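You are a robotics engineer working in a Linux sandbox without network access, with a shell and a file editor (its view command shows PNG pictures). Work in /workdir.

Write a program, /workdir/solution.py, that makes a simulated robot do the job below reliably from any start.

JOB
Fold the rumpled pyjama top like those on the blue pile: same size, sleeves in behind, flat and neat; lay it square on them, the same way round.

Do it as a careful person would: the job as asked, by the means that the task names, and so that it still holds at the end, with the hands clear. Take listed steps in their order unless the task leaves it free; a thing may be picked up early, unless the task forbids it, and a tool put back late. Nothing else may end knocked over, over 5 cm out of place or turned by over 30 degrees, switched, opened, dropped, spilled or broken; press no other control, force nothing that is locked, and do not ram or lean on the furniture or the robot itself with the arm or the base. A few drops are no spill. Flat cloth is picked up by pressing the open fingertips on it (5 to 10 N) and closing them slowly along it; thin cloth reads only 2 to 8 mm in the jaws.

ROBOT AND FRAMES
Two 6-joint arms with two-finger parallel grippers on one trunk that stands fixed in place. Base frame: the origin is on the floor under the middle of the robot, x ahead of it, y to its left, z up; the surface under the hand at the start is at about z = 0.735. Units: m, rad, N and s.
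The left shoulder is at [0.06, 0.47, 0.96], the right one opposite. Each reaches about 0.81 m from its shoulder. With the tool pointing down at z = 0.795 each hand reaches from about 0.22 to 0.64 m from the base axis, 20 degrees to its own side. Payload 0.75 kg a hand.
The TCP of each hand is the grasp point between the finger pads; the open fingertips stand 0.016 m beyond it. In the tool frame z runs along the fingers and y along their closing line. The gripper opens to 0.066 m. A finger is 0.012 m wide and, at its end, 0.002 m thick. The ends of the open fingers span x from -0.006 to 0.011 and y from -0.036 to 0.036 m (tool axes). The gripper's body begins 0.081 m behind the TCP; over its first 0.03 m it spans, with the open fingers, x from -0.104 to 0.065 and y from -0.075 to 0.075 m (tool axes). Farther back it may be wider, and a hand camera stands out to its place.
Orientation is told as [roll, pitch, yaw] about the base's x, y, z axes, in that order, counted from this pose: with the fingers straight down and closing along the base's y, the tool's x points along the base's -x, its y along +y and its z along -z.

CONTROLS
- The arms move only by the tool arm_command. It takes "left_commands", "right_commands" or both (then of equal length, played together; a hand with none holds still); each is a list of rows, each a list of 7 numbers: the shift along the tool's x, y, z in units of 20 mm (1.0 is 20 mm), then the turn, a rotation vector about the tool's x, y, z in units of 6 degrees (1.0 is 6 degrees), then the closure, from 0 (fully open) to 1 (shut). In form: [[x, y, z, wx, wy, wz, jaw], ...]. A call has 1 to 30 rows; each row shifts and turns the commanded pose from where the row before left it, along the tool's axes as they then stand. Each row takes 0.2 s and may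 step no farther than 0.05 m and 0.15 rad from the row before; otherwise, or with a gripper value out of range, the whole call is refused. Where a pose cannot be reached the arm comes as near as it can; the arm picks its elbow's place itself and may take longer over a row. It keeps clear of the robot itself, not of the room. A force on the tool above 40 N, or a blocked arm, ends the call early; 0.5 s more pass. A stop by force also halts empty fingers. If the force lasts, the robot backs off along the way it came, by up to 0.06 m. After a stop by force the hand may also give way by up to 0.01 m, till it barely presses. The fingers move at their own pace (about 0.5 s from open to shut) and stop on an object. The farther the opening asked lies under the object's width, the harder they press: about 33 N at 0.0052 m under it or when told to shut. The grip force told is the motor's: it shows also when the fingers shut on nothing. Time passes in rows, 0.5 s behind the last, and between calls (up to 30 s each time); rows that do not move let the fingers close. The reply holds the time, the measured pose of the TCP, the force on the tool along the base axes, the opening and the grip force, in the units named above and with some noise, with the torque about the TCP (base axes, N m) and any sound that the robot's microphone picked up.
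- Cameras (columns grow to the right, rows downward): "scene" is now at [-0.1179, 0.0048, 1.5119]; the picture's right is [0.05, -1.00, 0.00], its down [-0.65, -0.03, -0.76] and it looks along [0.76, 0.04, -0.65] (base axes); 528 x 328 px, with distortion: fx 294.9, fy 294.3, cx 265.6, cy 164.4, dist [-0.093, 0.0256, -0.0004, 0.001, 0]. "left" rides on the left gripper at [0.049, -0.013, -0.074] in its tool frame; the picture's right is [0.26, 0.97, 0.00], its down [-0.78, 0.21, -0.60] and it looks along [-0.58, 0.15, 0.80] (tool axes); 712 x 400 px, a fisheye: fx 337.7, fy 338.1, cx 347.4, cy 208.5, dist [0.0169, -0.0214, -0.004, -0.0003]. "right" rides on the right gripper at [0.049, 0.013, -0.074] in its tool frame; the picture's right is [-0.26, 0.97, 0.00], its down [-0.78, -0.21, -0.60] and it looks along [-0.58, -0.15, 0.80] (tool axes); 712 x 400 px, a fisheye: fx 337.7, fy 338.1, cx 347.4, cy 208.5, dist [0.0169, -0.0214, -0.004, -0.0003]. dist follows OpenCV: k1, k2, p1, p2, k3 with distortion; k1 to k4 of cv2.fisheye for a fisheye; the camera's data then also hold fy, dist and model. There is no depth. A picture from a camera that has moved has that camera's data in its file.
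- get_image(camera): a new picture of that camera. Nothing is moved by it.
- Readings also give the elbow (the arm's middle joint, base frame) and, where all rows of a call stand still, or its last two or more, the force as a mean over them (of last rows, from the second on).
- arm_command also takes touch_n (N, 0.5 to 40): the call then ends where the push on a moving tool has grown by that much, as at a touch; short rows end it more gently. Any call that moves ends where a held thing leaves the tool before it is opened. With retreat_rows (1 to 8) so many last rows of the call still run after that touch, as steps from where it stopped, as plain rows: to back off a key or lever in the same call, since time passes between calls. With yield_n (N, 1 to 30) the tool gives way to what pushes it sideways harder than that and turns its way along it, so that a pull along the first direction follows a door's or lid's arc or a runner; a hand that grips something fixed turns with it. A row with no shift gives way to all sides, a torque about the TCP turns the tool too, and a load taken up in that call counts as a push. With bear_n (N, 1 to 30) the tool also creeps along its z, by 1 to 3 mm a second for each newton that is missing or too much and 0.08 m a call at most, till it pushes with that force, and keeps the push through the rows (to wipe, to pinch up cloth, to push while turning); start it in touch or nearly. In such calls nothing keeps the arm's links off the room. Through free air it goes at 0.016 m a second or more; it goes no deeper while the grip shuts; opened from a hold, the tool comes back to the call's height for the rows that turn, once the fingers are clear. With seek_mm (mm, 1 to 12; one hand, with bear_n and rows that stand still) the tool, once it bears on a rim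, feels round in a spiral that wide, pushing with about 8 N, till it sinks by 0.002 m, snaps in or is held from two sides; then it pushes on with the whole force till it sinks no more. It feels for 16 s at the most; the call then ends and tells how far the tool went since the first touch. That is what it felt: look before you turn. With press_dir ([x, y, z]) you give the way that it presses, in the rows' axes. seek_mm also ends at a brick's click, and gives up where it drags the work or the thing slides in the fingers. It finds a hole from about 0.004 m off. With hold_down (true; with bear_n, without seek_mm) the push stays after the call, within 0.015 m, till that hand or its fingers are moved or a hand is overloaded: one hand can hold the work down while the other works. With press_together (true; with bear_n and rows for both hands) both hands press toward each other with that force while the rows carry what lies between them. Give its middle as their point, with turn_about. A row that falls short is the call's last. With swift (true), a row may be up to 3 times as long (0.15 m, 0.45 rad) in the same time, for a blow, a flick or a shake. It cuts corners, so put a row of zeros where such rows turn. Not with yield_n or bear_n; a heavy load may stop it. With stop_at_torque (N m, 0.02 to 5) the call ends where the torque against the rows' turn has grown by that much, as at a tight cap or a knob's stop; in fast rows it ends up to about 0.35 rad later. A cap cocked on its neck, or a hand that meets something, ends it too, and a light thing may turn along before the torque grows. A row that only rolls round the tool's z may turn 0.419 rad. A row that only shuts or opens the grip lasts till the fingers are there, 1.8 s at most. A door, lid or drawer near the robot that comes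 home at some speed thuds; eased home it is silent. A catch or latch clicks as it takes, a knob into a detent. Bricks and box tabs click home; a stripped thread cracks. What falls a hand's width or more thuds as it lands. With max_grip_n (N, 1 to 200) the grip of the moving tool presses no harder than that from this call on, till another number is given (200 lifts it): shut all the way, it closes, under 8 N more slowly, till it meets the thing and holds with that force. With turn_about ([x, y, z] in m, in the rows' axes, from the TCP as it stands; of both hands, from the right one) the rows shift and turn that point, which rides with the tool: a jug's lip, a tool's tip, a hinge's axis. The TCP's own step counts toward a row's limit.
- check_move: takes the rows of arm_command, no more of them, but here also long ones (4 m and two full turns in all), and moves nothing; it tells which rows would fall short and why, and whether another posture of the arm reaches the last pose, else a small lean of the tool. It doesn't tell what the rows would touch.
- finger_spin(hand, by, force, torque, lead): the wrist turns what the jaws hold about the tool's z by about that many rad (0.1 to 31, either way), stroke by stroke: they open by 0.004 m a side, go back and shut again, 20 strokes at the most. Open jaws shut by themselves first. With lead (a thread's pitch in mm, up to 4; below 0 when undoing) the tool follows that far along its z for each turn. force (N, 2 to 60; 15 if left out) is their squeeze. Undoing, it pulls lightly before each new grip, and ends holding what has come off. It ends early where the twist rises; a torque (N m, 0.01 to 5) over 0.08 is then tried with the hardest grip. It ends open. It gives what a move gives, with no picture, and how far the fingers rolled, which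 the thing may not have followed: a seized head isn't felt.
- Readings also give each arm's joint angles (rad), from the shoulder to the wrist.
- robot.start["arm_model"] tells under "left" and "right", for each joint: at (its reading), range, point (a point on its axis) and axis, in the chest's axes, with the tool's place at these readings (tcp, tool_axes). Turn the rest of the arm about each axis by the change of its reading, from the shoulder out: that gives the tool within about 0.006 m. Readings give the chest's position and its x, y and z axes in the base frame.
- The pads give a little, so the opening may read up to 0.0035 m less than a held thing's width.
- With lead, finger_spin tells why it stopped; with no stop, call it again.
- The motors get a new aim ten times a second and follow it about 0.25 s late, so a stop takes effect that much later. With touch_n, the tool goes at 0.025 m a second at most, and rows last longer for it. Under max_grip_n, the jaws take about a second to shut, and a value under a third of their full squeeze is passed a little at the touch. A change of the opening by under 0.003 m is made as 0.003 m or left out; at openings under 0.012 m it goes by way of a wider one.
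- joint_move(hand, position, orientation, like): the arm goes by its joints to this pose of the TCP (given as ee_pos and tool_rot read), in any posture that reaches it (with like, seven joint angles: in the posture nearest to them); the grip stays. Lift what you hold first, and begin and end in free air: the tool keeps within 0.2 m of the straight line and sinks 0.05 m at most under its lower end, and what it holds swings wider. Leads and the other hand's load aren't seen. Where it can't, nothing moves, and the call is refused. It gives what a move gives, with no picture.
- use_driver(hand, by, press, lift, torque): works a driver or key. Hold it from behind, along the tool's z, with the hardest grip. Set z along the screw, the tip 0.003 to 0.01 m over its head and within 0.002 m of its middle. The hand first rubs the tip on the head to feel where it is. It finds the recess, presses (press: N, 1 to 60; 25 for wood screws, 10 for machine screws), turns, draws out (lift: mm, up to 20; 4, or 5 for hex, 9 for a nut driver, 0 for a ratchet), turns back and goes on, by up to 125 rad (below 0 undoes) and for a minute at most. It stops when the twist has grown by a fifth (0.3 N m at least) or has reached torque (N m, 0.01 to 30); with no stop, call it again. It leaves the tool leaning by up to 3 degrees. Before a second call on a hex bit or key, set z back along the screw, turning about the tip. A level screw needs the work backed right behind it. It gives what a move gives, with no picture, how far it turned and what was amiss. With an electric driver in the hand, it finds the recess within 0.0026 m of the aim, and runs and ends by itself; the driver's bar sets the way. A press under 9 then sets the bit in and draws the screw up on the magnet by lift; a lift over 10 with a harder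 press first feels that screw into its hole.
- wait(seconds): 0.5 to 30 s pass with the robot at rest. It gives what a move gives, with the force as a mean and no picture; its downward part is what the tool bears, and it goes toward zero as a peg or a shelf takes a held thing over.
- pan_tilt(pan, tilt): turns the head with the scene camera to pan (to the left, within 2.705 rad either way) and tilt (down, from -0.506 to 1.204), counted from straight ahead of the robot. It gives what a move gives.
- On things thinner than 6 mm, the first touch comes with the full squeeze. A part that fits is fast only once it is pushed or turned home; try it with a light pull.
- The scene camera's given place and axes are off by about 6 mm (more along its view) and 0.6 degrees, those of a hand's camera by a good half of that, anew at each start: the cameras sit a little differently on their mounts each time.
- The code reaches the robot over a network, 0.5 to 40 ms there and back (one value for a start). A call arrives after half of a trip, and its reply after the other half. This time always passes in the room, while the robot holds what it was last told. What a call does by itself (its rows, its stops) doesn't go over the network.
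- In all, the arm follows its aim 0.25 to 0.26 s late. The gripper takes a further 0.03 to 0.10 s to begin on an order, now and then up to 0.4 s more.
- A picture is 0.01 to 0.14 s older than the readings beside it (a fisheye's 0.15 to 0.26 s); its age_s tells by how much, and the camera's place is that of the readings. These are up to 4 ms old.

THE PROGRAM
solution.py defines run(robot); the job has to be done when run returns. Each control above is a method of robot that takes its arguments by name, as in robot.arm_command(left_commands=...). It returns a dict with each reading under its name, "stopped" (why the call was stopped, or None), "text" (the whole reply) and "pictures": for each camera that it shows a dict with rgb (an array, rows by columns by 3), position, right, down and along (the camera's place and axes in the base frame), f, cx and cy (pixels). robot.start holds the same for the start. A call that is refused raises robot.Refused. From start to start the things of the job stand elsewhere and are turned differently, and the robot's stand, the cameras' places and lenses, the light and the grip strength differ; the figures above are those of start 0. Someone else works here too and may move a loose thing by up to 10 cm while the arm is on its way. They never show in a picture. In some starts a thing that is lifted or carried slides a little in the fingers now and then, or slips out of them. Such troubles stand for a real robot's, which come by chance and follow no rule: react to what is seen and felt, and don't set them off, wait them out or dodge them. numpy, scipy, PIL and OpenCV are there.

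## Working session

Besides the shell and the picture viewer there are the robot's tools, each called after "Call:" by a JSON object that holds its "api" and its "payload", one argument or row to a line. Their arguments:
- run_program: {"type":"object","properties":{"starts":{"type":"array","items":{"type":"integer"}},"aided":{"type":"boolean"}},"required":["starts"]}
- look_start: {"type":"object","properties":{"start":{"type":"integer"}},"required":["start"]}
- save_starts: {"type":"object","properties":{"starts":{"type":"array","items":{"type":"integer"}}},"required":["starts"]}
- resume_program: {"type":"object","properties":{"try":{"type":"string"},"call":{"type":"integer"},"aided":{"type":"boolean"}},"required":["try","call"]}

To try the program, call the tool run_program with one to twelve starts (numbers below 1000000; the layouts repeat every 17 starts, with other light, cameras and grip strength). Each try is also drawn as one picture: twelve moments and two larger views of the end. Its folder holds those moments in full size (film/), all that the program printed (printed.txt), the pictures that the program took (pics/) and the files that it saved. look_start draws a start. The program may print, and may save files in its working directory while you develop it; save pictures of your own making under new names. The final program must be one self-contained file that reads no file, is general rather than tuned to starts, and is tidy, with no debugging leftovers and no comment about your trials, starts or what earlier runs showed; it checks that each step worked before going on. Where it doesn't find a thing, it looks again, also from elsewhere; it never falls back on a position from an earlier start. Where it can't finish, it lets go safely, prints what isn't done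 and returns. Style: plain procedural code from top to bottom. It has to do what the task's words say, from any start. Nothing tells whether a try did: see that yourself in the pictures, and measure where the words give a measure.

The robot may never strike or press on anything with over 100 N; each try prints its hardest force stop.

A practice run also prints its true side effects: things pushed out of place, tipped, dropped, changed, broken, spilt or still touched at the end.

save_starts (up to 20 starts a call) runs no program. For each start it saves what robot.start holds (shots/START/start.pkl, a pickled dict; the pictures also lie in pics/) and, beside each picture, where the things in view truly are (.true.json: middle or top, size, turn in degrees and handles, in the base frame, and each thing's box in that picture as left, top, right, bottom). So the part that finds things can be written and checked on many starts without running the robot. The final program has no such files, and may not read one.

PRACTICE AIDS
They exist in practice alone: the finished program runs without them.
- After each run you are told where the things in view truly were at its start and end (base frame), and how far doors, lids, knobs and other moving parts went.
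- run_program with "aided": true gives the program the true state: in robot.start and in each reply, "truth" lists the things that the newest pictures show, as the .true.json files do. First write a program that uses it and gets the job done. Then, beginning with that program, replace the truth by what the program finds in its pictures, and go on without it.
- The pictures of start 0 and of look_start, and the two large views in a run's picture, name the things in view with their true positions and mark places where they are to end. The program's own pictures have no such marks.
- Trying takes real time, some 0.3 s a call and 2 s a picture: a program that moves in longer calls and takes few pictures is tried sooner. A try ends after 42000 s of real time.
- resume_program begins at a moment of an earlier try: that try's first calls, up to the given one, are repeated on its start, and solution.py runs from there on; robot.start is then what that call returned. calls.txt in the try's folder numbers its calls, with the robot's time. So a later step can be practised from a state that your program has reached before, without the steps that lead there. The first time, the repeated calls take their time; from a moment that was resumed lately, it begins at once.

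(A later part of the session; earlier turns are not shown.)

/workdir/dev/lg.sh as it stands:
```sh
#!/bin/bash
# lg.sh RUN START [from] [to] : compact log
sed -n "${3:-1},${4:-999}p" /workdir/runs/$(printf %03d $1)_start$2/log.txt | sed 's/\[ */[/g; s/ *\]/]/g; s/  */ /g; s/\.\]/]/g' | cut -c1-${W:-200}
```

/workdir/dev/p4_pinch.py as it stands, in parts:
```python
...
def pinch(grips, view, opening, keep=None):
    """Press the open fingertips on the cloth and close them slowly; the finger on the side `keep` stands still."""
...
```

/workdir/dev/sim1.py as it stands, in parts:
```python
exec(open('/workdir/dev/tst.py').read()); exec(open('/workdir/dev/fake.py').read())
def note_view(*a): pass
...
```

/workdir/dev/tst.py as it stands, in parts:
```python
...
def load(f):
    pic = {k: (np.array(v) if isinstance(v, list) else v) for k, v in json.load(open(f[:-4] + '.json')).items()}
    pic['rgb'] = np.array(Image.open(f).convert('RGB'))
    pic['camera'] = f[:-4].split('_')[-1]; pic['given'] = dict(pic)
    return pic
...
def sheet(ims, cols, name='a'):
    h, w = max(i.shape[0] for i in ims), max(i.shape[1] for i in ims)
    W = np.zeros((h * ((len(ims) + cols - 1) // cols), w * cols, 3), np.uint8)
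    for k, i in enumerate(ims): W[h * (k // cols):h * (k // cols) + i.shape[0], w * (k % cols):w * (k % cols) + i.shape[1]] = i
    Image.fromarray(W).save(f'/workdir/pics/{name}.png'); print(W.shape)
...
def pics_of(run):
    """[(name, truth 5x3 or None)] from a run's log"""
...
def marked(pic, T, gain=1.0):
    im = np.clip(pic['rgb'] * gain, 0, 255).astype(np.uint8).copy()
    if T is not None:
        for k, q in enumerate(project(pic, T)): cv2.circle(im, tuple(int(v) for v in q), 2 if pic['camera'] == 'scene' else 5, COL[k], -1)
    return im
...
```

Call:
{"api": "run_program", "payload": {
  "starts": [0,2,5,7,10,13],
  "aided": true
}}

```text
start 0: the program ran to its end; ended at 115 s after 92 calls; force stops 0; side effects: none; picture: runs/014_start0/film.png
truly, at the start (base frame, m): rumpled pyjama top middle [0.494, 0.036, 0.757], its own corners (two of the hem, then the upper outer ends) [[0.439, 0.031, 0.738], [0.5, 0.04, 0.737], [0.504, -0.034, 0.736], [0.492, 0.159, 0.737]], the middle of its top edge [0.549, 0.053, 0.737], 22% lying open; folded pyjama top middle [0.391, 0.321, 0.766], turned -93.0 degrees; folded pyjama top middle [0.401, 0.321, 0.745], turned -95.0 degrees; slatted drainer middle [0.32, -0.355, 0.744], turned 0.0 degrees
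truly, at the end (base frame, m): rumpled pyjama top middle [0.4, -0.037, 0.762], its own corners (two of the hem, then the upper outer ends) [[0.359, -0.067, 0.815], [0.413, -0.07, 0.813], [0.48, 0.009, 0.736], [0.327, 0.08, 0.736]], the middle of its top edge [0.395, -0.053, 0.737], 25% lying open; pink soap middle [0.32, -0.47, 0.747], turned 0.0 degrees; soap dish middle [0.32, -0.595, 0.75], turned 0.0 degrees; slatted drainer middle [0.32, -0.355, 0.744], turned 0.0 degrees; folded pyjama top middle [0.391, 0.321, 0.766], turned -93.0 degrees; soap lid middle [0.32, -0.72, 0.759], turned 0.0 degrees; folded pyjama top middle [0.401, 0.321, 0.745], turned -95.0 degrees

start 2: the program ran to its end; ended at 90 s after 71 calls; force stops 0; side effects: none; picture: runs/014_start2/film.png
truly, at the start (base frame, m): rumpled pyjama top middle [0.485, 0.059, 0.757], its own corners (two of the hem, then the upper outer ends) [[0.438, 0.03, 0.738], [0.488, 0.065, 0.737], [0.525, 0.002, 0.736], [0.427, 0.168, 0.737]], the middle of its top edge [0.526, 0.1, 0.737], 22% lying open; slatted drainer middle [0.32, -0.355, 0.744], turned 0.0 degrees; folded pyjama top middle [0.451, 0.435, 0.766], turned -120.0 degrees; pink soap middle [0.32, -0.47, 0.747], turned 0.0 degrees; folded pyjama top middle [0.459, 0.438, 0.745], turned -123.0 degrees
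truly, at the end (base frame, m): rumpled pyjama top middle [0.424, 0.08, 0.752], its own corners (two of the hem, then the upper outer ends) [[0.407, -0.164, 0.738], [0.401, 0.072, 0.736], [0.389, 0.141, 0.791], [0.462, 0.081, 0.738]], the middle of its top edge [0.459, 0.244, 0.737], 35% lying open; pink soap middle [0.32, -0.47, 0.747], turned 0.0 degrees; soap dish middle [0.32, -0.595, 0.75], turned 0.0 degrees; slatted drainer middle [0.32, -0.355, 0.744], turned 0.0 degrees; folded pyjama top middle [0.451, 0.435, 0.766], turned -120.0 degrees; soap lid middle [0.32, -0.72, 0.759], turned 0.0 degrees; folded pyjama top middle [0.459, 0.438, 0.745], turned -123.0 degrees

start 5: the program ran to its end; ended at 160 s after 109 calls; force stops 0; side effects: none; picture: runs/014_start5/film.png
truly, at the start (base frame, m): rumpled pyjama top middle [0.477, 0.055, 0.757], its own corners (two of the hem, then the upper outer ends) [[0.44, 0.014, 0.738], [0.478, 0.062, 0.737], [0.531, 0.012, 0.736], [0.39, 0.143, 0.737]], the middle of its top edge [0.505, 0.106, 0.737], 22% lying open; folded pyjama top middle [0.475, 0.272, 0.766], turned -67.0 degrees; folded pyjama top middle [0.482, 0.28, 0.745], turned -70.0 degrees; slatted drainer middle [0.32, -0.355, 0.744], turned 0.0 degrees
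truly, at the end (base frame, m): rumpled pyjama top middle [0.472, 0.273, 0.796], its own corners (two of the hem, then the upper outer ends) [[0.534, 0.349, 0.783], [0.566, 0.254, 0.778], [0.598, 0.294, 0.782], [0.487, 0.263, 0.784]], the middle of its top edge [0.542, 0.32, 0.783], 26% lying open; pink soap middle [0.32, -0.47, 0.747], turned 0.0 degrees; soap dish middle [0.32, -0.595, 0.75], turned 0.0 degrees; slatted drainer middle [0.32, -0.355, 0.744], turned 0.0 degrees; soap lid middle [0.32, -0.72, 0.759], turned 0.0 degrees; folded pyjama top middle [0.475, 0.272, 0.766], turned -67.0 degrees; folded pyjama top middle [0.482, 0.28, 0.745], turned -70.0 degrees

start 7: the program ran to its end; ended at 79 s after 46 calls; force stops 0; side effects: none; picture: runs/014_start7/film.png
truly, at the start (base frame, m): rumpled pyjama top middle [0.516, 0.121, 0.757], its own corners (two of the hem, then the upper outer ends) [[0.462, 0.107, 0.738], [0.521, 0.126, 0.737], [0.537, 0.054, 0.736], [0.494, 0.242, 0.737]], the middle of its top edge [0.567, 0.147, 0.737], 22% lying open; slatted drainer middle [0.37, -0.305, 0.744], turned 0.0 degrees; pink soap middle [0.37, -0.42, 0.747], turned 0.0 degrees
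truly, at the end (base frame, m): rumpled pyjama top middle [0.457, 0.008, 0.743], its own corners (two of the hem, then the upper outer ends) [[0.53, 0.234, 0.737], [0.275, 0.184, 0.754], [0.472, -0.087, 0.74], [0.64, -0.069, 0.736]], the middle of its top edge [0.44, -0.189, 0.747], 71% lying open; pink soap middle [0.37, -0.42, 0.747], turned 0.0 degrees; soap dish middle [0.37, -0.545, 0.75], turned 0.0 degrees; soap lid middle [0.37, -0.67, 0.759], turned 0.0 degrees; slatted drainer middle [0.37, -0.305, 0.744], turned 0.0 degrees; folded pyjama top middle [0.552, 0.409, 0.766], turned -83.0 degrees; folded pyjama top middle [0.564, 0.418, 0.745], turned -86.0 degrees

start 10: the program ran to its end; ended at 174 s after 111 calls; force stops 1, the hardest at 42 N; side effects: none; picture: runs/014_start10/film.png
truly, at the start (base frame, m): rumpled pyjama top middle [0.475, -0.005, 0.757], its own corners (two of the hem, then the upper outer ends) [[0.427, -0.033, 0.738], [0.478, 0.001, 0.737], [0.514, -0.063, 0.736], [0.42, 0.105, 0.736]], the middle of its top edge [0.517, 0.035, 0.737], 22% lying open; folded pyjama top middle [0.478, 0.344, 0.766], turned -59.0 degrees; folded pyjama top middle [0.484, 0.349, 0.745], turned -61.0 degrees; slatted drainer middle [0.32, -0.355, 0.744], turned 0.0 degrees; pink soap middle [0.32, -0.47, 0.747], turned 0.0 degrees
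truly, at the end (base frame, m): rumpled pyjama top middle [0.547, 0.353, 0.789], its own corners (two of the hem, then the upper outer ends) [[0.492, 0.348, 0.798], [0.483, 0.358, 0.8], [0.578, 0.314, 0.792], [0.622, 0.318, 0.756]], the middle of its top edge [0.613, 0.269, 0.737], 29% lying open; pink soap middle [0.32, -0.47, 0.747], turned 0.0 degrees; soap dish middle [0.32, -0.595, 0.75], turned 0.0 degrees; slatted drainer middle [0.32, -0.355, 0.744], turned 0.0 degrees; soap lid middle [0.32, -0.72, 0.759], turned 0.0 degrees; folded pyjama top middle [0.478, 0.344, 0.766], turned -59.0 degrees; folded pyjama top middle [0.484, 0.349, 0.745], turned -61.0 degrees

start 13: the program ran to its end; ended at 120 s after 101 calls; force stops 0; side effects: none; picture: runs/014_start13/film.png
truly, at the start (base frame, m): rumpled pyjama top middle [0.511, -0.015, 0.757], its own corners (two of the hem, then the upper outer ends) [[0.463, -0.043, 0.738], [0.514, -0.009, 0.737], [0.55, -0.073, 0.736], [0.455, 0.095, 0.737]], the middle of its top edge [0.553, 0.025, 0.737], 22% lying open; slatted drainer middle [0.32, -0.355, 0.744], turned 0.0 degrees; folded pyjama top middle [0.583, 0.31, 0.766], turned -58.0 degrees; folded pyjama top middle [0.588, 0.315, 0.745], turned -60.0 degrees; pink soap middle [0.32, -0.47, 0.747], turned 0.0 degrees
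truly, at the end (base frame, m): rumpled pyjama top middle [0.42, -0.055, 0.752], its own corners (two of the hem, then the upper outer ends) [[0.392, -0.106, 0.758], [0.412, 0.123, 0.743], [0.446, 0.13, 0.736], [0.443, -0.264, 0.741]], the middle of its top edge [0.467, -0.103, 0.737], 33% lying open; pink soap middle [0.32, -0.47, 0.747], turned 0.0 degrees; soap dish middle [0.32, -0.595, 0.75], turned 0.0 degrees; slatted drainer middle [0.32, -0.355, 0.744], turned 0.0 degrees; soap lid middle [0.32, -0.72, 0.759], turned 0.0 degrees
```

```bash
cd /workdir/dev; cat > all.py <<'E'
# all.py RUN START [first] [last] [cams] : the run's pictures (scene cropped) in one sheet
exec(open('/workdir/dev/tst.py').read())
run = f'/workdir/runs/{int(sys.argv[1]):03d}_start{sys.argv[2]}'
a, b = (int(sys.argv[3]) if len(sys.argv) > 3 else 0), (int(sys.argv[4]) if len(sys.argv) > 4 else 9999)
cams = sys.argv[5].split(',') if len(sys.argv) > 5 else ['scene']
sc = float(os.environ.get('S', 1)); ims = []
for k, T in pics_of(run):
    if not (a <= int(k.split('_')[0]) <= b and any(c in k for c in cams)): continue
    p = load(f'{run}/pics/{k}.png'); im = marked(p, T, min(2.0, 190 / np.percentile(p['rgb'], 85)))
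    if 'scene' in k:
        im = im[20:320, 110:440] if p['along'][2] > -0.6 else cv2.resize(im[20:270, 130:420], (330, 284), interpolation=cv2.INTER_CUBIC)
    else: im = cv2.resize(im[::-1, ::-1][:, 120:600], (330, 275), interpolation=cv2.INTER_AREA)
    im = cv2.resize(np.ascontiguousarray(im), None, fx=sc, fy=sc, interpolation=cv2.INTER_CUBIC)
    cv2.putText(im, k, (3, 14), 0, 0.45, (255, 0, 0)); ims.append(im)
sheet(ims, int(os.environ.get('COLS', int(5 / sc))))
E
python3 all.py 14 5; ./lg.sh 14 5 | grep -v "#" | cut -c1-260
```

```text
(1200, 1650, 3)
 14.3 108 < pick_heap () -> left
 16.7 144 < lowest_from_hand (right, [-0.111 0. 1.529], [0.445 0.049 1.075], 0.100) -> [0.405 0.046 1.124]
 18.1 164 < lowest_from_hand (right, [-0.111 0. 1.529], [0.405 0.046 1.124], 0.035) -> [0.402 0.045 1.12]
 21.9 212 < take_lowest (left) -> 0.256
 28.9 307 < lowest_from_hand (left, [-0.111 0. 1.529], [0.438 -0.103 1.014], 0.100) -> [0.433 -0.102 1.038]
 30.1 317 < lowest_from_hand (left, [-0.111 0. 1.529], [0.433 -0.102 1.038], 0.035) -> [0.42 -0.1 1.036]
 33.3 350 < take_lowest (right) -> 0.462
 35.8 382 < sleeve_hand () -> right
 46.7 479 fit 0.57 [0.491 -0.331] 297 [0.949 0.992] {'hem-1': 0.0, 'hem1': 0.2, 'nec-1': 0.6, 'nec1': 1.0, 'sho-1': 1.0, 'sho1': 1.0, 'sid-1': 0.0, 'sid1': 1.0, 'sle-1': 0.7, 'sle1': 1.0} lane [-0.376
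 46.7 479 side 1 0.96875 up False
 51.0 482 < hand_offset (right, {pic:<pic>, mask:<(380, 581)>, print:<(380, 581)>, hidden:<(380, 581)>, z:0.738}, [0.552 -0.253]) -> [0.006 0.003]
 51.0 483 < hand_offset (left, {pic:<pic>, mask:<(380, 581)>, print:<(380, 581)>, hidden:<(380, 581)>, z:0.738}, [0.42 0.072]) -> [0.007 0.011]
 55.5 551 < pinch ({right:{spot:[0.562 -0.245], yaw:-1.092, pitch:0.000}, left:{spot:[0.43 0.078], yaw:0.317, pitch:0.000}}, {pic:<pic>, mask:<(380, 581)>, print:<(38 -> True
 65.9 671 < turn_over ({pic:<pic>, mask:<(380, 581)>, print:<(380, 581)>, hidden:<(380, 581)>, z:0.738}, {nape:[0.491 -0.331], angle:5.191, scale:[0.949 0.992], score:0.56 -> True
 69.6 675 fit 0.55 [0.462 -0.302] 268 [0.966 1.002] {'hem-1': 0.8, 'hem1': 1.0, 'nec-1': 1.0, 'nec1': 1.0, 'sho-1': 0.8, 'sho1': 1.0, 'sid-1': 0.2, 'sid1': 0.9, 'sle-1': 0.0, 'sle1': 0.5} lane [-0.312
 69.6 675 side 1 0.5454545454545454 up True
 74.5 678 < hand_offset (right, {pic:<pic>, mask:<(380, 581)>, print:<(380, 581)>, hidden:<(380, 581)>, z:0.738}, [0.555 -0.263]) -> [-0. -0]
 74.5 679 < hand_offset (left, {pic:<pic>, mask:<(380, 581)>, print:<(380, 581)>, hidden:<(380, 581)>, z:0.738}, [0.566 0.098]) -> [-0.002 -0.01]
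 78.3 713 < pinch ({right:{spot:[0.556 -0.26], yaw:1.540, pitch:0.000}, left:{spot:[0.566 0.078], yaw:-1.601, pitch:0.500}}, {pic:<pic>, mask:<(380, 581)>, print:<(38 -> True
 87.8 828 < turn_over ({pic:<pic>, mask:<(380, 581)>, print:<(380, 581)>, hidden:<(380, 581)>, z:0.738}, {nape:[0.462 -0.302], angle:4.682, scale:[0.966 1.002], score:0.55 -> True
 91.4 832 fit 0.60 [0.424 -0.278] 271 [0.795 0.987] {'hem-1': 1.0, 'hem1': 1.0, 'nec-1': 0.9, 'nec1': 0.7, 'sho-1': 0.2, 'sho1': 1.0, 'sid-1': 0.0, 'sid1': 0.9, 'sle-1': 0.2, 'sle1': 0.9} lane [-0.314
 91.4 832 side 1 0.9375 up False
 96.2 835 < hand_offset (right, {pic:<pic>, mask:<(380, 581)>, print:<(380, 581)>, hidden:<(380, 581)>, z:0.738}, [0.585 -0.17]) -> [0.004 0.002]
 96.2 836 < hand_offset (left, {pic:<pic>, mask:<(380, 581)>, print:<(380, 581)>, hidden:<(380, 581)>, z:0.738}, [0.518 0.12]) -> [-0.002 -0.009]
 99.7 863 < pinch ({right:{spot:[0.58 -0.163], yaw:1.583, pitch:0.300}, left:{spot:[0.506 0.11], yaw:-1.558, pitch:0.000}}, {pic:<pic>, mask:<(380, 581)>, print:<(38 -> True
 106.2 946 < fold_side ({pic:<pic>, mask:<(380, 581)>, print:<(380, 581)>, hidden:<(380, 581)>, z:0.738}, {nape:[0.424 -0.278], angle:4.725, scale:[0.795 0.987], score:0.59 -> True
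 109.8 949 fit 0.94 [0.378 -0.28] 271 [1.105 0.988] {'hem-1': 1.0, 'hem1': 1.0, 'nec-1': 1.0, 'nec1': 0.7, 'sho-1': 1.0, 'sho1': 1.0, 'sid-1': 1.0, 'sid1': 1.0} lane [-0.314 0.147] mount [-0.004 0.002
 113.6 952 < hand_offset (left, {pic:<pic>, mask:<(380, 581)>, print:<(380, 581)>, hidden:<(380, 581)>, z:0.738}, [0.371 0.11]) -> [-0.001 -0.001]
 117.0 979 < pinch ({left:{spot:[0.372 0.093], yaw:0.020, pitch:0.000}}, {pic:<pic>, mask:<(380, 581)>, print:<(380, 581)>, hidden:<(380, 581)>, z:0.738}, 0.036, [0.02 -> True
 125.6 1119 < fold_in_half ({pic:<pic>, mask:<(380, 581)>, print:<(380, 581)>, hidden:<(380, 581)>, z:0.738}, {nape:[0.378 -0.28], angle:4.732, scale:[1.105 0.988], score:0.93 -> True
 129.2 1122 < print_centre (<pic>, [0.415 0.247], 0.777) -> [0.417 0.25]
 132.8 1124 < print_centre (<pic>, [0.417 0.25], 0.777) -> [0.422 0.251]
 136.3 1127 < find_packet (<(380, 581)>, 4.732) -> {centre:[0.383 -0.072], angle:4.697, size:[0.207 0.226], fill:0.940}
 140.4 1130 < hand_offset (left, {pic:<pic>, mask:<(380, 581)>, print:<(380, 581)>, hidden:<(380, 581)>, z:0.743}, [0.384 0.022]) -> [-0.005 0.005]
 144.1 1173 < pinch ({left:{spot:[0.384 0.001], yaw:6.268, pitch:0.000}}, {pic:<pic>, mask:<(380, 581)>, print:<(380, 581)>, hidden:<(380, 581)>, z:0.743}, 0.050, [-0.015 -> True
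 149.6 1227 < print_centre (<pic>, [0.419 0.247], 0.777) -> [0.42 0.251]
 157.7 1307 < carry_to_pile ({pic:<pic>, mask:<(380, 581)>, print:<(380, 581)>, hidden:<(380, 581)>, z:0.743}, {centre:[0.383 -0.072], angle:4.697, size:[0.207 0.226], fill:0.94 -> True
```

View /workdir/pics/a.png

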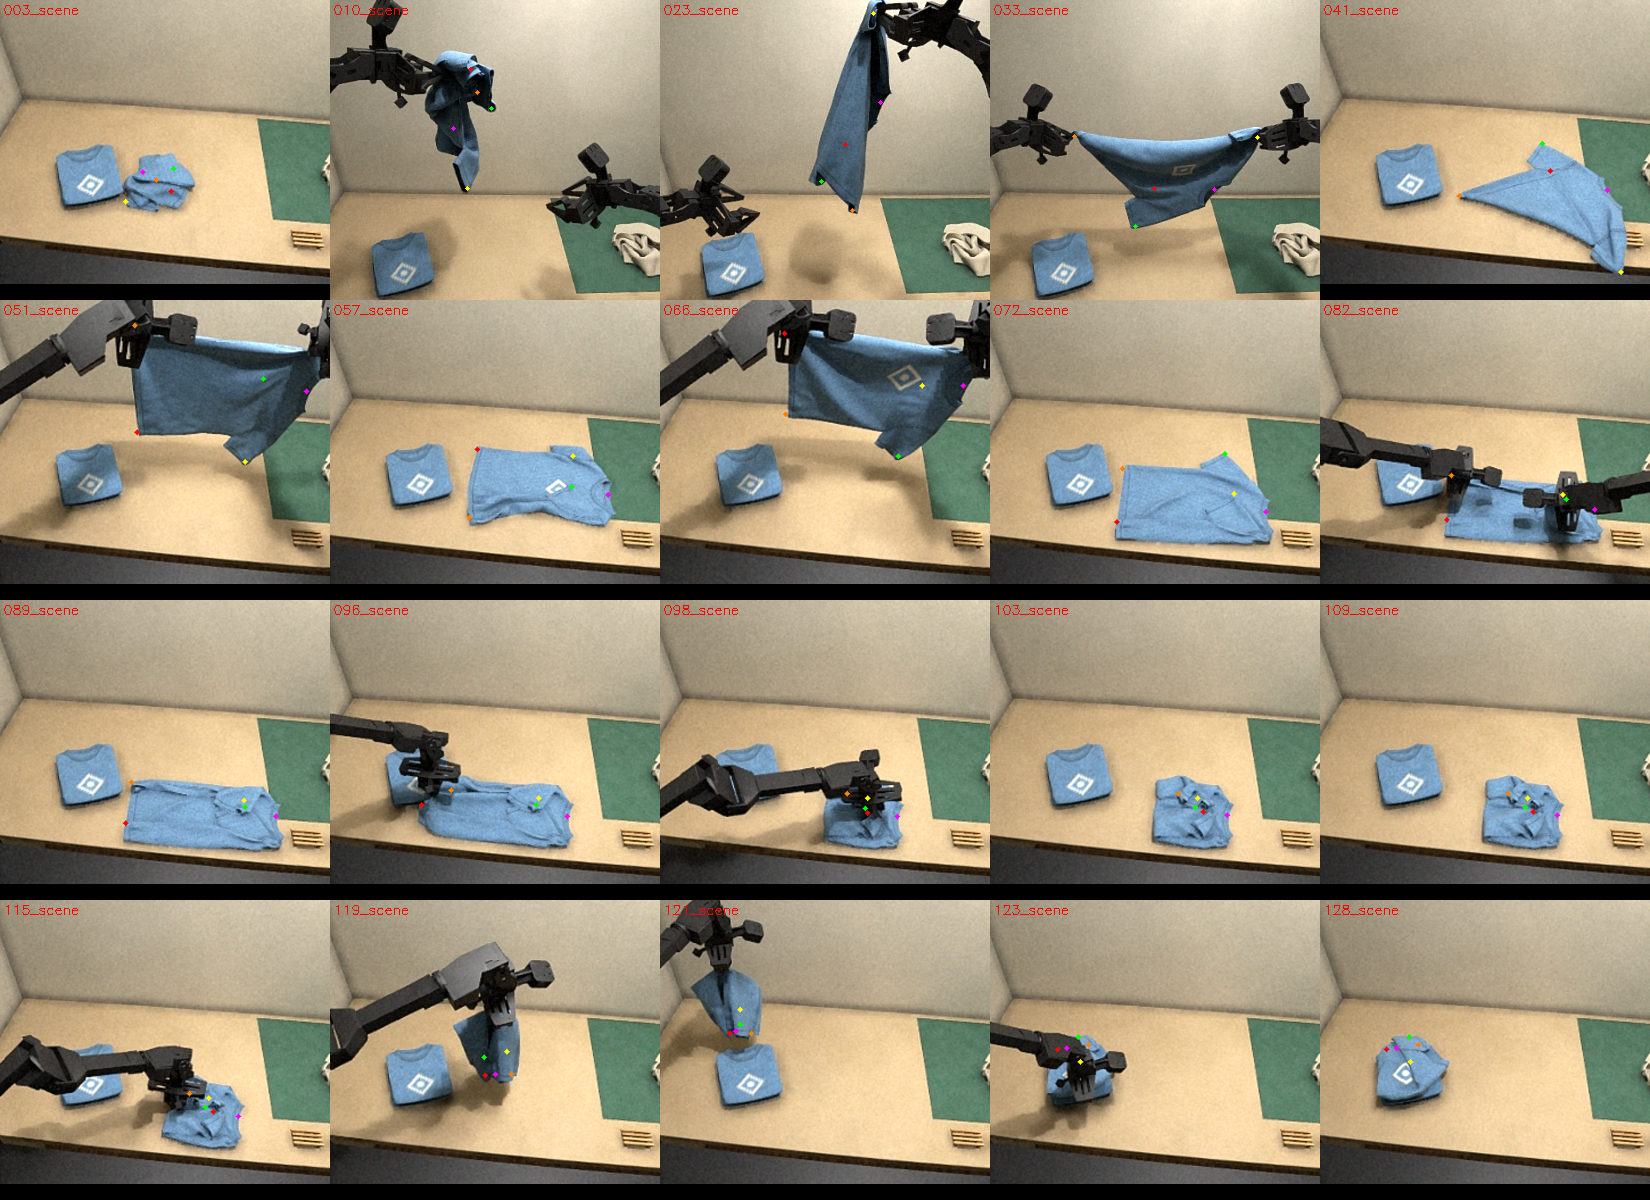

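```bash
cd /workdir/dev; cat > sm.sh <<'E'
#!/bin/bash
# sm.sh RUN START : step summary
./lg.sh $1 $2 | grep -E "$3!!|fit |side |note|Trace|Error|<  *(take_lowest|sleeve_hand|pick_heap|hand_offset|pinch|find_packet)" | sed -E 's/\{pic:[^}]*\}//; s/< pinch.*->/pinch/; s/< hand_offset \((.).*, (\[[^]]*\])\)/off \1 \2/; s/\x27//g' | cut -c1-${W:-170}
E
chmod +x sm.sh; S=0.8 COLS=6 python3 all.py 14 10 30; cp ../pics/a.png ../pics/b.png;  S=0.8 COLS=6 python3 all.py 14 0 30; for s in 0 10; do echo == $s; W=400 ./sm.sh 14 $s | cut -c1-250; done
```

```text
(720, 1584, 3)
(480, 1584, 3)
== 0
 14.5 127 < pick_heap () -> left
 22.1 269 < take_lowest (left) -> 0.270
 35.2 472 < take_lowest (right) -> 0.419
 57.2 697 < take_lowest (left) -> 0.435
 70.1 869 < take_lowest (right) -> 0.382
 103.0 1177 < take_lowest (left) -> None
 114.5 1227 fit 0.18 [0.377 -0.165] 218 [1.005 1.001] {hem-1: 0.0, hem1: 0.0, nec-1: 1.0, nec1: 0.2, sho-1: 0.7, sho1: 0.0, sid-1: 0.0, sid1: 0.0, sle-1: 0.8, sle1: 0.0} lane [-0.278 0.214] mount [0. 0. 0. 0. 0. 0]
 114.5 1227 side -1 0.0 up False
== 10
 18.5 167 < pick_heap () -> left
 25.6 266 < take_lowest (left) -> 0.276
 38.2 451 < take_lowest (right) -> 0.455
 40.7 489 < sleeve_hand () -> right
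 51.6 591 #31 3 l[0.388 0.175 0.783] e[18. -1. -97] F[-7. 7. 5] w46.0 q4=-0.0 r[0.239 -0.264 0.793] e[30. 2. -87] F[-1. -3. 7] w41.5 q4=-0.0 !! stopped in row 2 (right hand): the force on the tool passed its limit at 42 N (the readings are from after
 55.4 595 fit 0.60 [0.465 -0.219] 296 [0.988 0.894] {hem-1: 0.0, hem1: 0.3, nec-1: 0.7, nec1: 0.9, sho-1: 1.0, sho1: 1.0, sid-1: 0.0, sid1: 0.9, sle-1: 1.0, sle1: 0.9} lane [-0.308 0.205] mount [0. 0. 0. 0. 0. 0]
 55.4 595 side 1 0.8787878787878788 up False
 61.0 599 off r [0.533 -0.145] -> [0.013 -0.01]
 61.0 599 off l [0.423 0.147] -> [0.006 0.01]
 65.5 658 pinch True
 80.5 818 fit 0.70 [0.382 -0.191] 263 [0.935 0.976] {hem-1: 0.7, hem1: 1.0, nec-1: 0.9, nec1: 1.0, sho-1: 0.9, sho1: 1.0, sid-1: 1.0, sid1: 1.0, sle-1: 0.0, sle1: 0.9} lane [-0.264 0.209] mount [-0.005 -0. 0.001 -0.001 -0.002 -0.003]
 80.5 818 side 1 0.9393939393939394 up True
 85.4 821 off r [0.475 -0.161] -> [0.007 -0.014]
 85.4 822 off l [0.517 0.188] -> [-0.001 -0.011]
 89.9 860 pinch True
 103.1 978 fit 0.65 [0.419 -0.204] 271 [0.876 0.975] {hem-1: 0.9, hem1: 0.8, nec-1: 1.0, nec1: 0.9, sho-1: 0.3, sho1: 1.0, sid-1: 1.0, sid1: 1.0, sle-1: 0.1, sle1: 0.8} lane [-0.272 0.201] mount [-0.005 -0.007 0.005 0.001 -0.002 -0.002]
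 103.1 978 side 1 0.8484848484848485 up False
 108.0 982 off r [0.596 -0.094] -> [-0.004 -0]
 108.0 982 off l [0.519 0.191] -> [0.002 -0.001]
 111.5 1016 pinch True
 118.9 1126 < fold_side (, {nape:[0.419 -0.204], angle:4.737, scale:[0.876 0.975], score:0.65 -> True
 122.2 1129 fit 0.88 [0.349 -0.206] 265 [1.088 0.989] {hem-1: 1.0, hem1: 0.8, nec-1: 1.0, nec1: 1.0, sho-1: 1.0, sho1: 1.0, sid-1: 1.0, sid1: 0.9} lane [-0.272 0.201] mount [-0.005 -0.007 0.003 0.002 -0.002 -0.002]
 125.7 1132 off l [0.383 0.183] -> [-0. 0.009]
 129.7 1165 pinch True
 149.8 1261 < find_packet (<(380, 581)>, 4.625) -> {centre:[0.362 -0.042], angle:4.590, size:[0.304 0.201], fill:0.874}
 153.4 1264 off l [0.38 0.098] -> [-0. 0.011]
 157.2 1289 pinch True
```

View /workdir/pics/a.png

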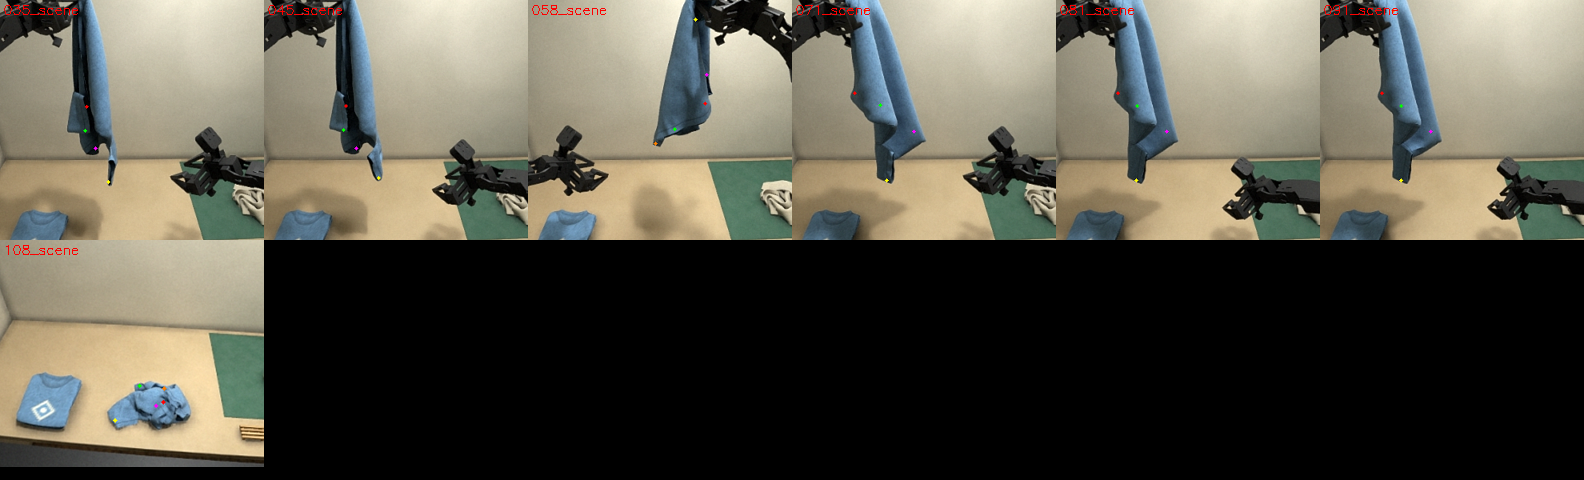

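View /workdir/pics/b.png

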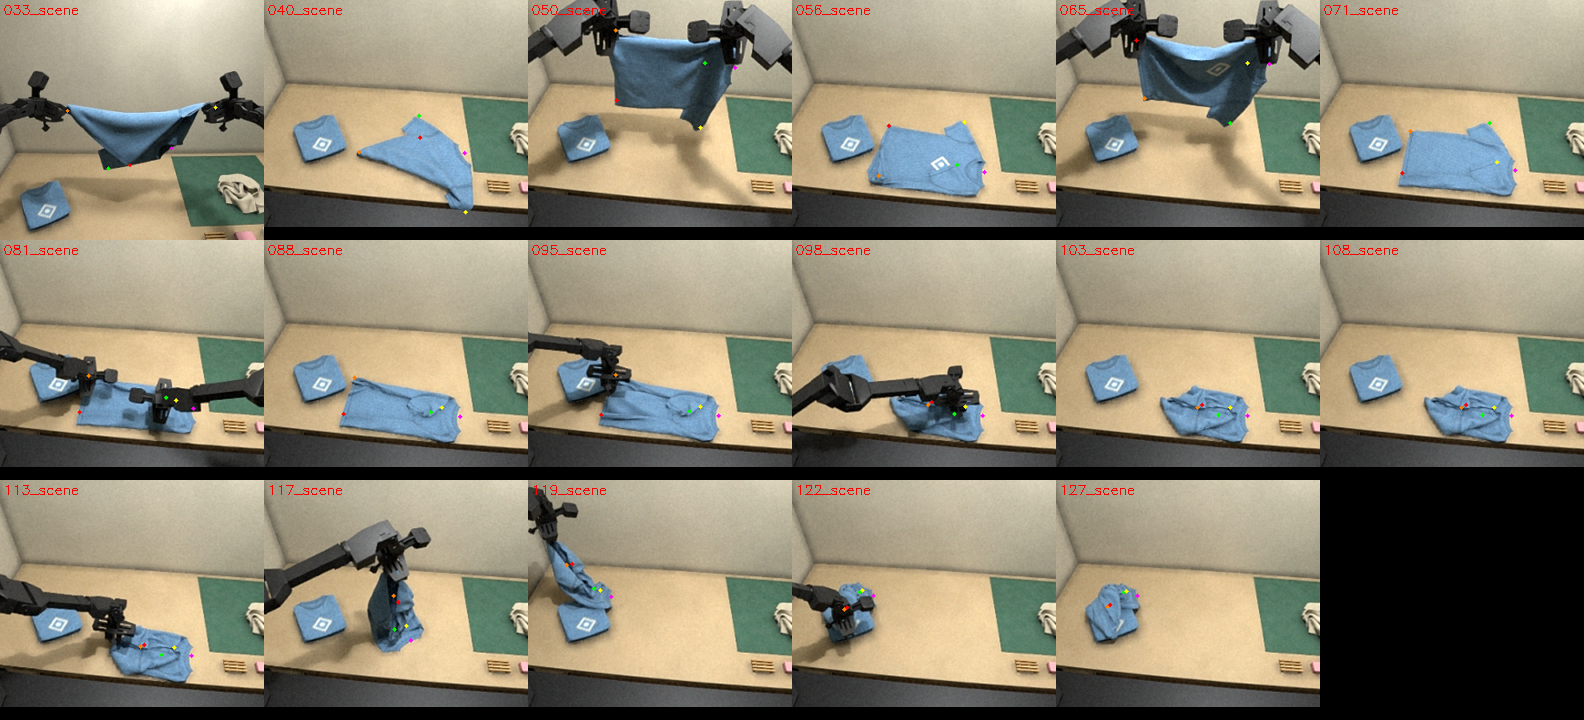

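```bash
cd /workdir/dev; S=0.8 COLS=6 python3 all.py 14 2 30; cp ../pics/a.png /tmp/1.png; S=0.8 COLS=6 python3 all.py 14 7 30; cp ../pics/a.png /tmp/2.png; S=0.8 COLS=6 python3 all.py 14 13 20; cp ../pics/a.png /tmp/3.png; python3 -c "
from PIL import Image; import numpy as np
a=np.vstack([np.array(Image.open(f'/tmp/{i}.png')) for i in (1,2,3)]); Image.fromarray(a).save('/workdir/pics/a.png'); print(a.shape)"; for s in 2 7 13; do echo == $s; W=400 ./sm.sh 14 $s | cut -c1-200; done
```

```text
(240, 1584, 3)
(240, 1584, 3)
(480, 1584, 3)
(960, 1584, 3)
== 2
 14.5 118 < pick_heap () -> left
 29.4 333 < take_lowest (left) -> 0.211
 40.2 514 < take_lowest (right) -> 0.359
 52.3 686 < take_lowest (left) -> 0.411
 64.7 833 < take_lowest (right) -> 0.434
 80.8 1024 < take_lowest (left) -> 0.451
 90.4 1111 fit 0.31 [0.356 0.093] 171 [0.965 1] {hem-1: 0.0, hem1: 0.0, nec-1: 1.0, nec1: 0.5, sho-1: 1.0, sho1: 1.0, sid-1: 0.0, sid1: 0.0, sle-1: 0.3, sle1: 0.8} lane [-0.266 0.305] mount [0. 0. 0. 
 90.4 1111 side 1 0.0 up False
== 7
 18.3 176 < pick_heap () -> left
 29.3 336 < take_lowest (left) -> 0.225
 40.7 486 < take_lowest (right) -> 0.476
 43.3 523 < sleeve_hand () -> right
 54.4 598 fit 0.60 [0.557 -0.161] 301 [1.038 0.984] {hem-1: 0.0, hem1: 0.2, nec-1: 1.0, nec1: 1.0, sho-1: 1.0, sho1: 1.0, sid-1: 0.0, sid1: 1.0, sle-1: 0.8, sle1: 1.0} lane [-0.23 0.326] mount [0. 0. 
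 54.4 598 side 1 0.96875 up False
 59.4 602 off r [0.62 -0.075] -> [-0.018 -0]
 59.4 603 off l [0.479 0.241] -> [-0.023 0.002]
 64.2 656 pinch True
 79.4 825 fit 0.60 [0.492 -0.181] 280 [0.829 0.979] {hem-1: 1.0, hem1: 0.9, nec-1: 0.1, nec1: 0.0, sho-1: 1.0, sho1: 0.4, sid-1: 0.9, sid1: 1.0, sle-1: 0.1, sle1: 1.0} lane [-0.212 0.322] mount [0.011
 79.4 825 side 1 0.36363636363636365 up True
== 13
 14.8 124 < pick_heap () -> left
 22.5 256 < take_lowest (left) -> 0.270
 45.2 570 < take_lowest (right) -> 0.435
 65.9 818 < take_lowest (left) -> 0.425
 86.7 1114 < take_lowest (right) -> 0.409
 109.5 1268 < take_lowest (left) -> 0.427
 120.1 1322 fit 0.23 [0.352 -0.065] 184 [0.981 0.935] {hem-1: 0.0, hem1: 0.0, nec-1: 0.5, nec1: 1.0, sho-1: 0.7, sho1: 0.5, sid-1: 0.0, sid1: 0.0, sle-1: 0.7, sle1: 0.2} lane [-0.264 0.177] mount [0. 
 120.1 1322 side -1 0.0 up False
```

View /workdir/pics/a.png

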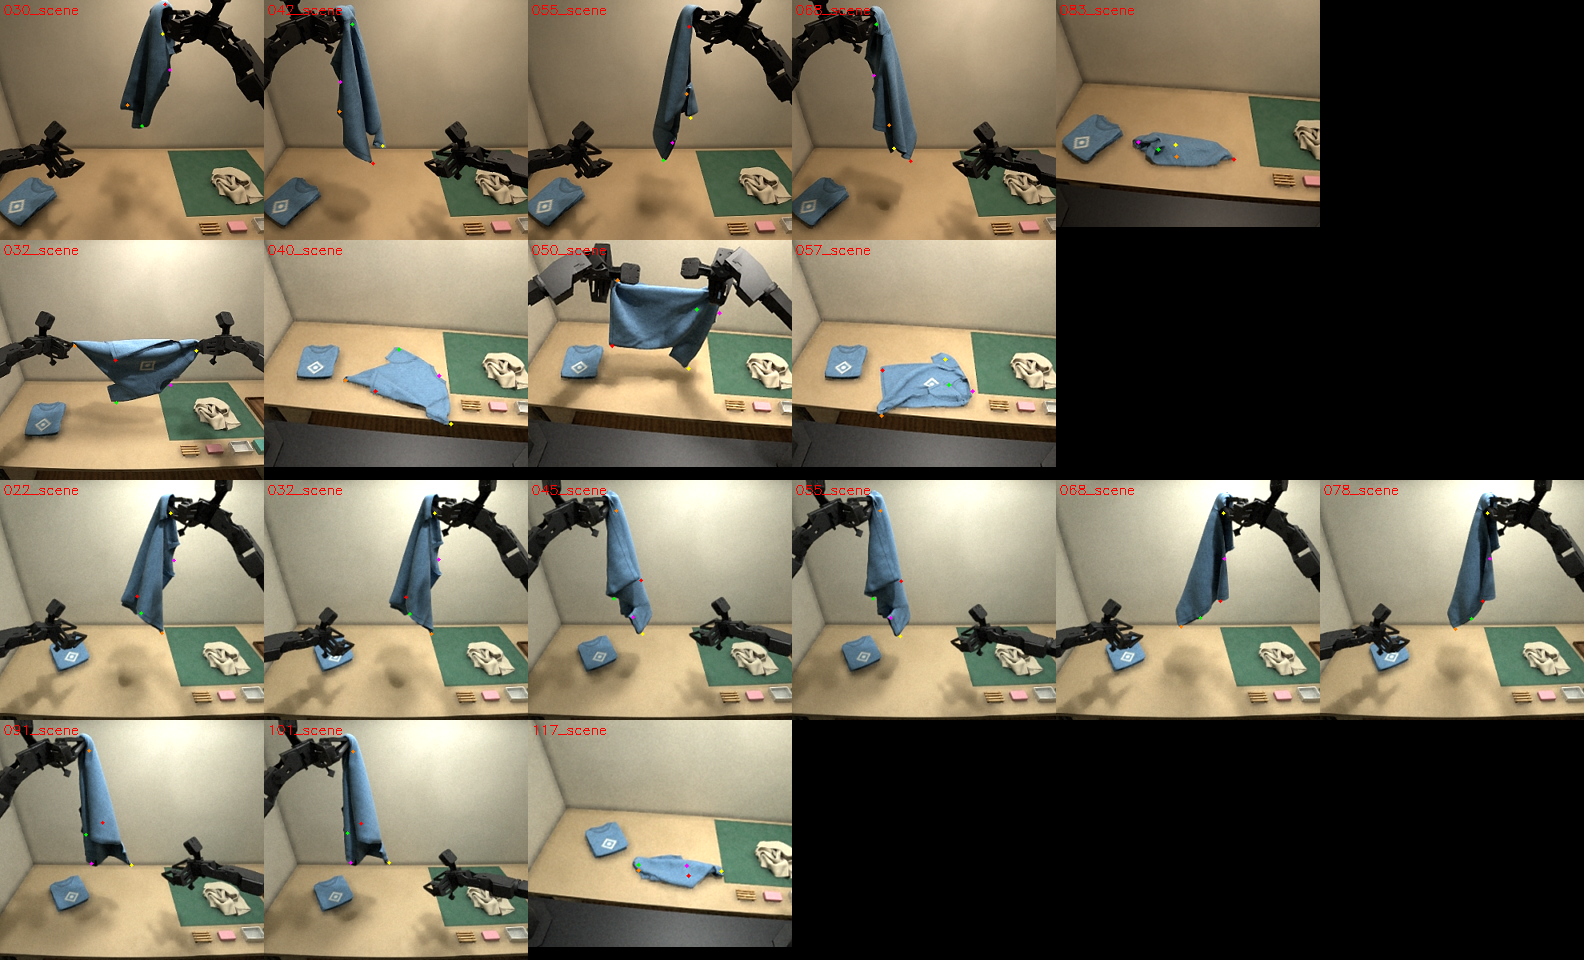

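```bash
cd /workdir/dev
W=215 ./lg.sh 14 13 8 52 | sed -E 's/ F\[[^]]*\]//g; s/ q4=[-0-9.]*//g; s/lowest_from_hand.*->/LH/; s/lowest_in_scene.*\],/LS/'; S=0.8 COLS=6 python3 all.py 14 13 10 66 left,right
```

```text
 17.5 170 #9 4 r[0.357 -0.05 1.116] e[-3. -4. -0] w66.0
 17.5 171 #10 pic ['011_right'] [[0.458, 0.026, 1.325], [0.495, 0.057, 1.291], [0.473, 0.003, 1.266], [0.434, 0.055, 1.105]] [0.503, 0.086, 1.228] 0.11
 17.5 171 < LH [0.413 0.072 1.103]
 18.6 188 #11 3 r[0.381 0.022 1.097] e[-2. -4. 2] w66.0
 18.6 189 #12 pic ['013_right'] [[0.458, 0.026, 1.325], [0.495, 0.057, 1.291], [0.473, 0.003, 1.266], [0.434, 0.055, 1.105]] [0.504, 0.086, 1.228] 0.11
 18.6 189 < LH [0.415 0.072 1.103]
 20.3 212 #13 5 r[0.42 0.079 1.117] e[1. 0. -9] w66.0
 21.0 224 #14 1 r[0.42 0.077 1.115] e[3. 3. -21] w66.0
 22.5 256 #15 1 r[0.418 0.079 1.115] e[2. 4. -21] w1.3
 22.5 256 < take_lowest (left) -> 0.270
 24.3 282 #16 6 l[0.435 0.111 1.29] e[5. -4. -10] w8.1 r[0.432 -0.109 1.285] e[2. 6. -15] w1.3
 26.2 310 #17 1 l[0.434 0.111 1.29] e[4. -4. -10] w66.0
 28.9 347 #18 11 l[0.38 0.163 1.089] e[-0. 3. 9] w66.0 r[0.419 -0.107 1.512] e[-1. -7. 2] w1.3
 28.9 347 #19 pic ['022_scene'] [[0.433, -0.044, 1.213], [0.413, -0.148, 1.053], [0.484, -0.07, 1.103], [0.416, -0.129, 1.492]] [0.463, -0.168, 1.338] 0.13
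 30.5 367 #20 5 l[0.361 -0.016 1.072] e[1. 4. 2] w66.0
 30.5 367 #21 pic ['024_left'] [[0.43, -0.066, 1.209], [0.409, -0.178, 1.057], [0.479, -0.096, 1.101], [0.416, -0.129, 1.492]] [0.469, -0.172, 1.34] 0.13
 30.5 367 < LH [0.399 -0.137 1.057]
 31.8 382 #22 3 l[0.374 -0.086 1.053] e[2. 3. 4] w66.0
 31.8 382 #23 pic ['026_left'] [[0.432, -0.065, 1.209], [0.41, -0.175, 1.056], [0.481, -0.094, 1.102], [0.416, -0.129, 1.492]] [0.467, -0.172, 1.339] 0.13
 31.8 382 < LH [0.398 -0.137 1.054]
 33.3 399 #24 5 l[0.399 -0.142 1.063] e[1. 1. -15] w66.0
 34.0 408 #25 1 l[0.399 -0.143 1.073] e[-1. -2. -21] w66.0
 35.1 422 #26 1 l[0.399 -0.143 1.074] e[-0. -2. -20] w0.0
 37.9 461 #27 11 l[0.382 0.156 1.043] e[2. -4. -5] w66.0
 37.9 462 #28 pic ['032_scene'] [[0.432, -0.062, 1.21], [0.41, -0.171, 1.055], [0.481, -0.09, 1.102], [0.416, -0.128, 1.492]] [0.466, -0.171, 1.339] 0.13
 39.6 487 #29 6 l[0.363 -0.04 1.07] e[0. 3. 1] w66.0
 39.6 488 #30 pic ['034_left'] [[0.433, -0.062, 1.21], [0.41, -0.17, 1.055], [0.482, -0.091, 1.102], [0.416, -0.129, 1.492]] [0.464, -0.171, 1.339] 0.13
 39.6 488 < LH [0.418 -0.166 1.053]
 40.9 508 #31 3 l[0.394 -0.114 1.046] e[3. 4. 0] w66.0
 40.9 508 #32 pic ['036_left'] [[0.433, -0.062, 1.21], [0.411, -0.17, 1.055], [0.483, -0.09, 1.102], [0.416, -0.129, 1.492]] [0.464, -0.171, 1.339] 0.13
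 40.9 508 < LH [0.422 -0.167 1.055]
 42.4 532 #33 5 l[0.422 -0.173 1.083] e[2. 1. -5] w66.0
 43.1 542 #34 1 l[0.422 -0.173 1.082] e[0. -3. -9] w66.0
 45.2 570 #35 1 l[0.421 -0.173 1.081] e[-0. -2. -10] w2.2
 45.2 570 < take_lowest (right) -> 0.435
 47.7 600 #36 9 l[0.432 0.183 1.287] e[3. -2. -13] w2.2 r[0.432 -0.181 1.294] e[3. 4. -6] w1.3
 48.8 610 #37 1 r[0.432 -0.182 1.295] e[2. 3. -5] w66.0
 51.5 638 #38 11 l[0.418 0.107 1.512] e[-2. 7. 2] w2.2 r[0.38 -0.163 1.088] e[0. -2. 8] w66.0
 51.5 639 #39 pic ['045_scene'] [[0.385, 0.035, 1.298], [0.413, 0.101, 1.497], [0.407, 0.134, 1.217], [0.398, 0.039, 1.064]] [0.414, 0.074, 1.134] 0.13
 52.9 655 #40 4 r[0.349 -0.067 1.062] e[-2. -4. 3] w66.0
 52.9 656 #41 pic ['047_right'] [[0.385, 0.052, 1.294], [0.413, 0.101, 1.497], [0.397, 0.153, 1.22], [0.376, 0.063, 1.064]] [0.406, 0.096, 1.133] 0.12
 52.9 656 < LH [0.377 0.052 1.065]
 54.0 670 #42 3 r[0.347 -0. 1.058] e[-1. -5. 1] w66.0
 54.0 671 #43 pic ['049_right'] [[0.383, 0.051, 1.294], [0.413, 0.101, 1.497], [0.401, 0.153, 1.22], [0.38, 0.066, 1.063]] [0.408, 0.097, 1.133] 0.12
 54.0 671 < LH [0.362 0.05 1.063]
(440, 1584, 3)
```

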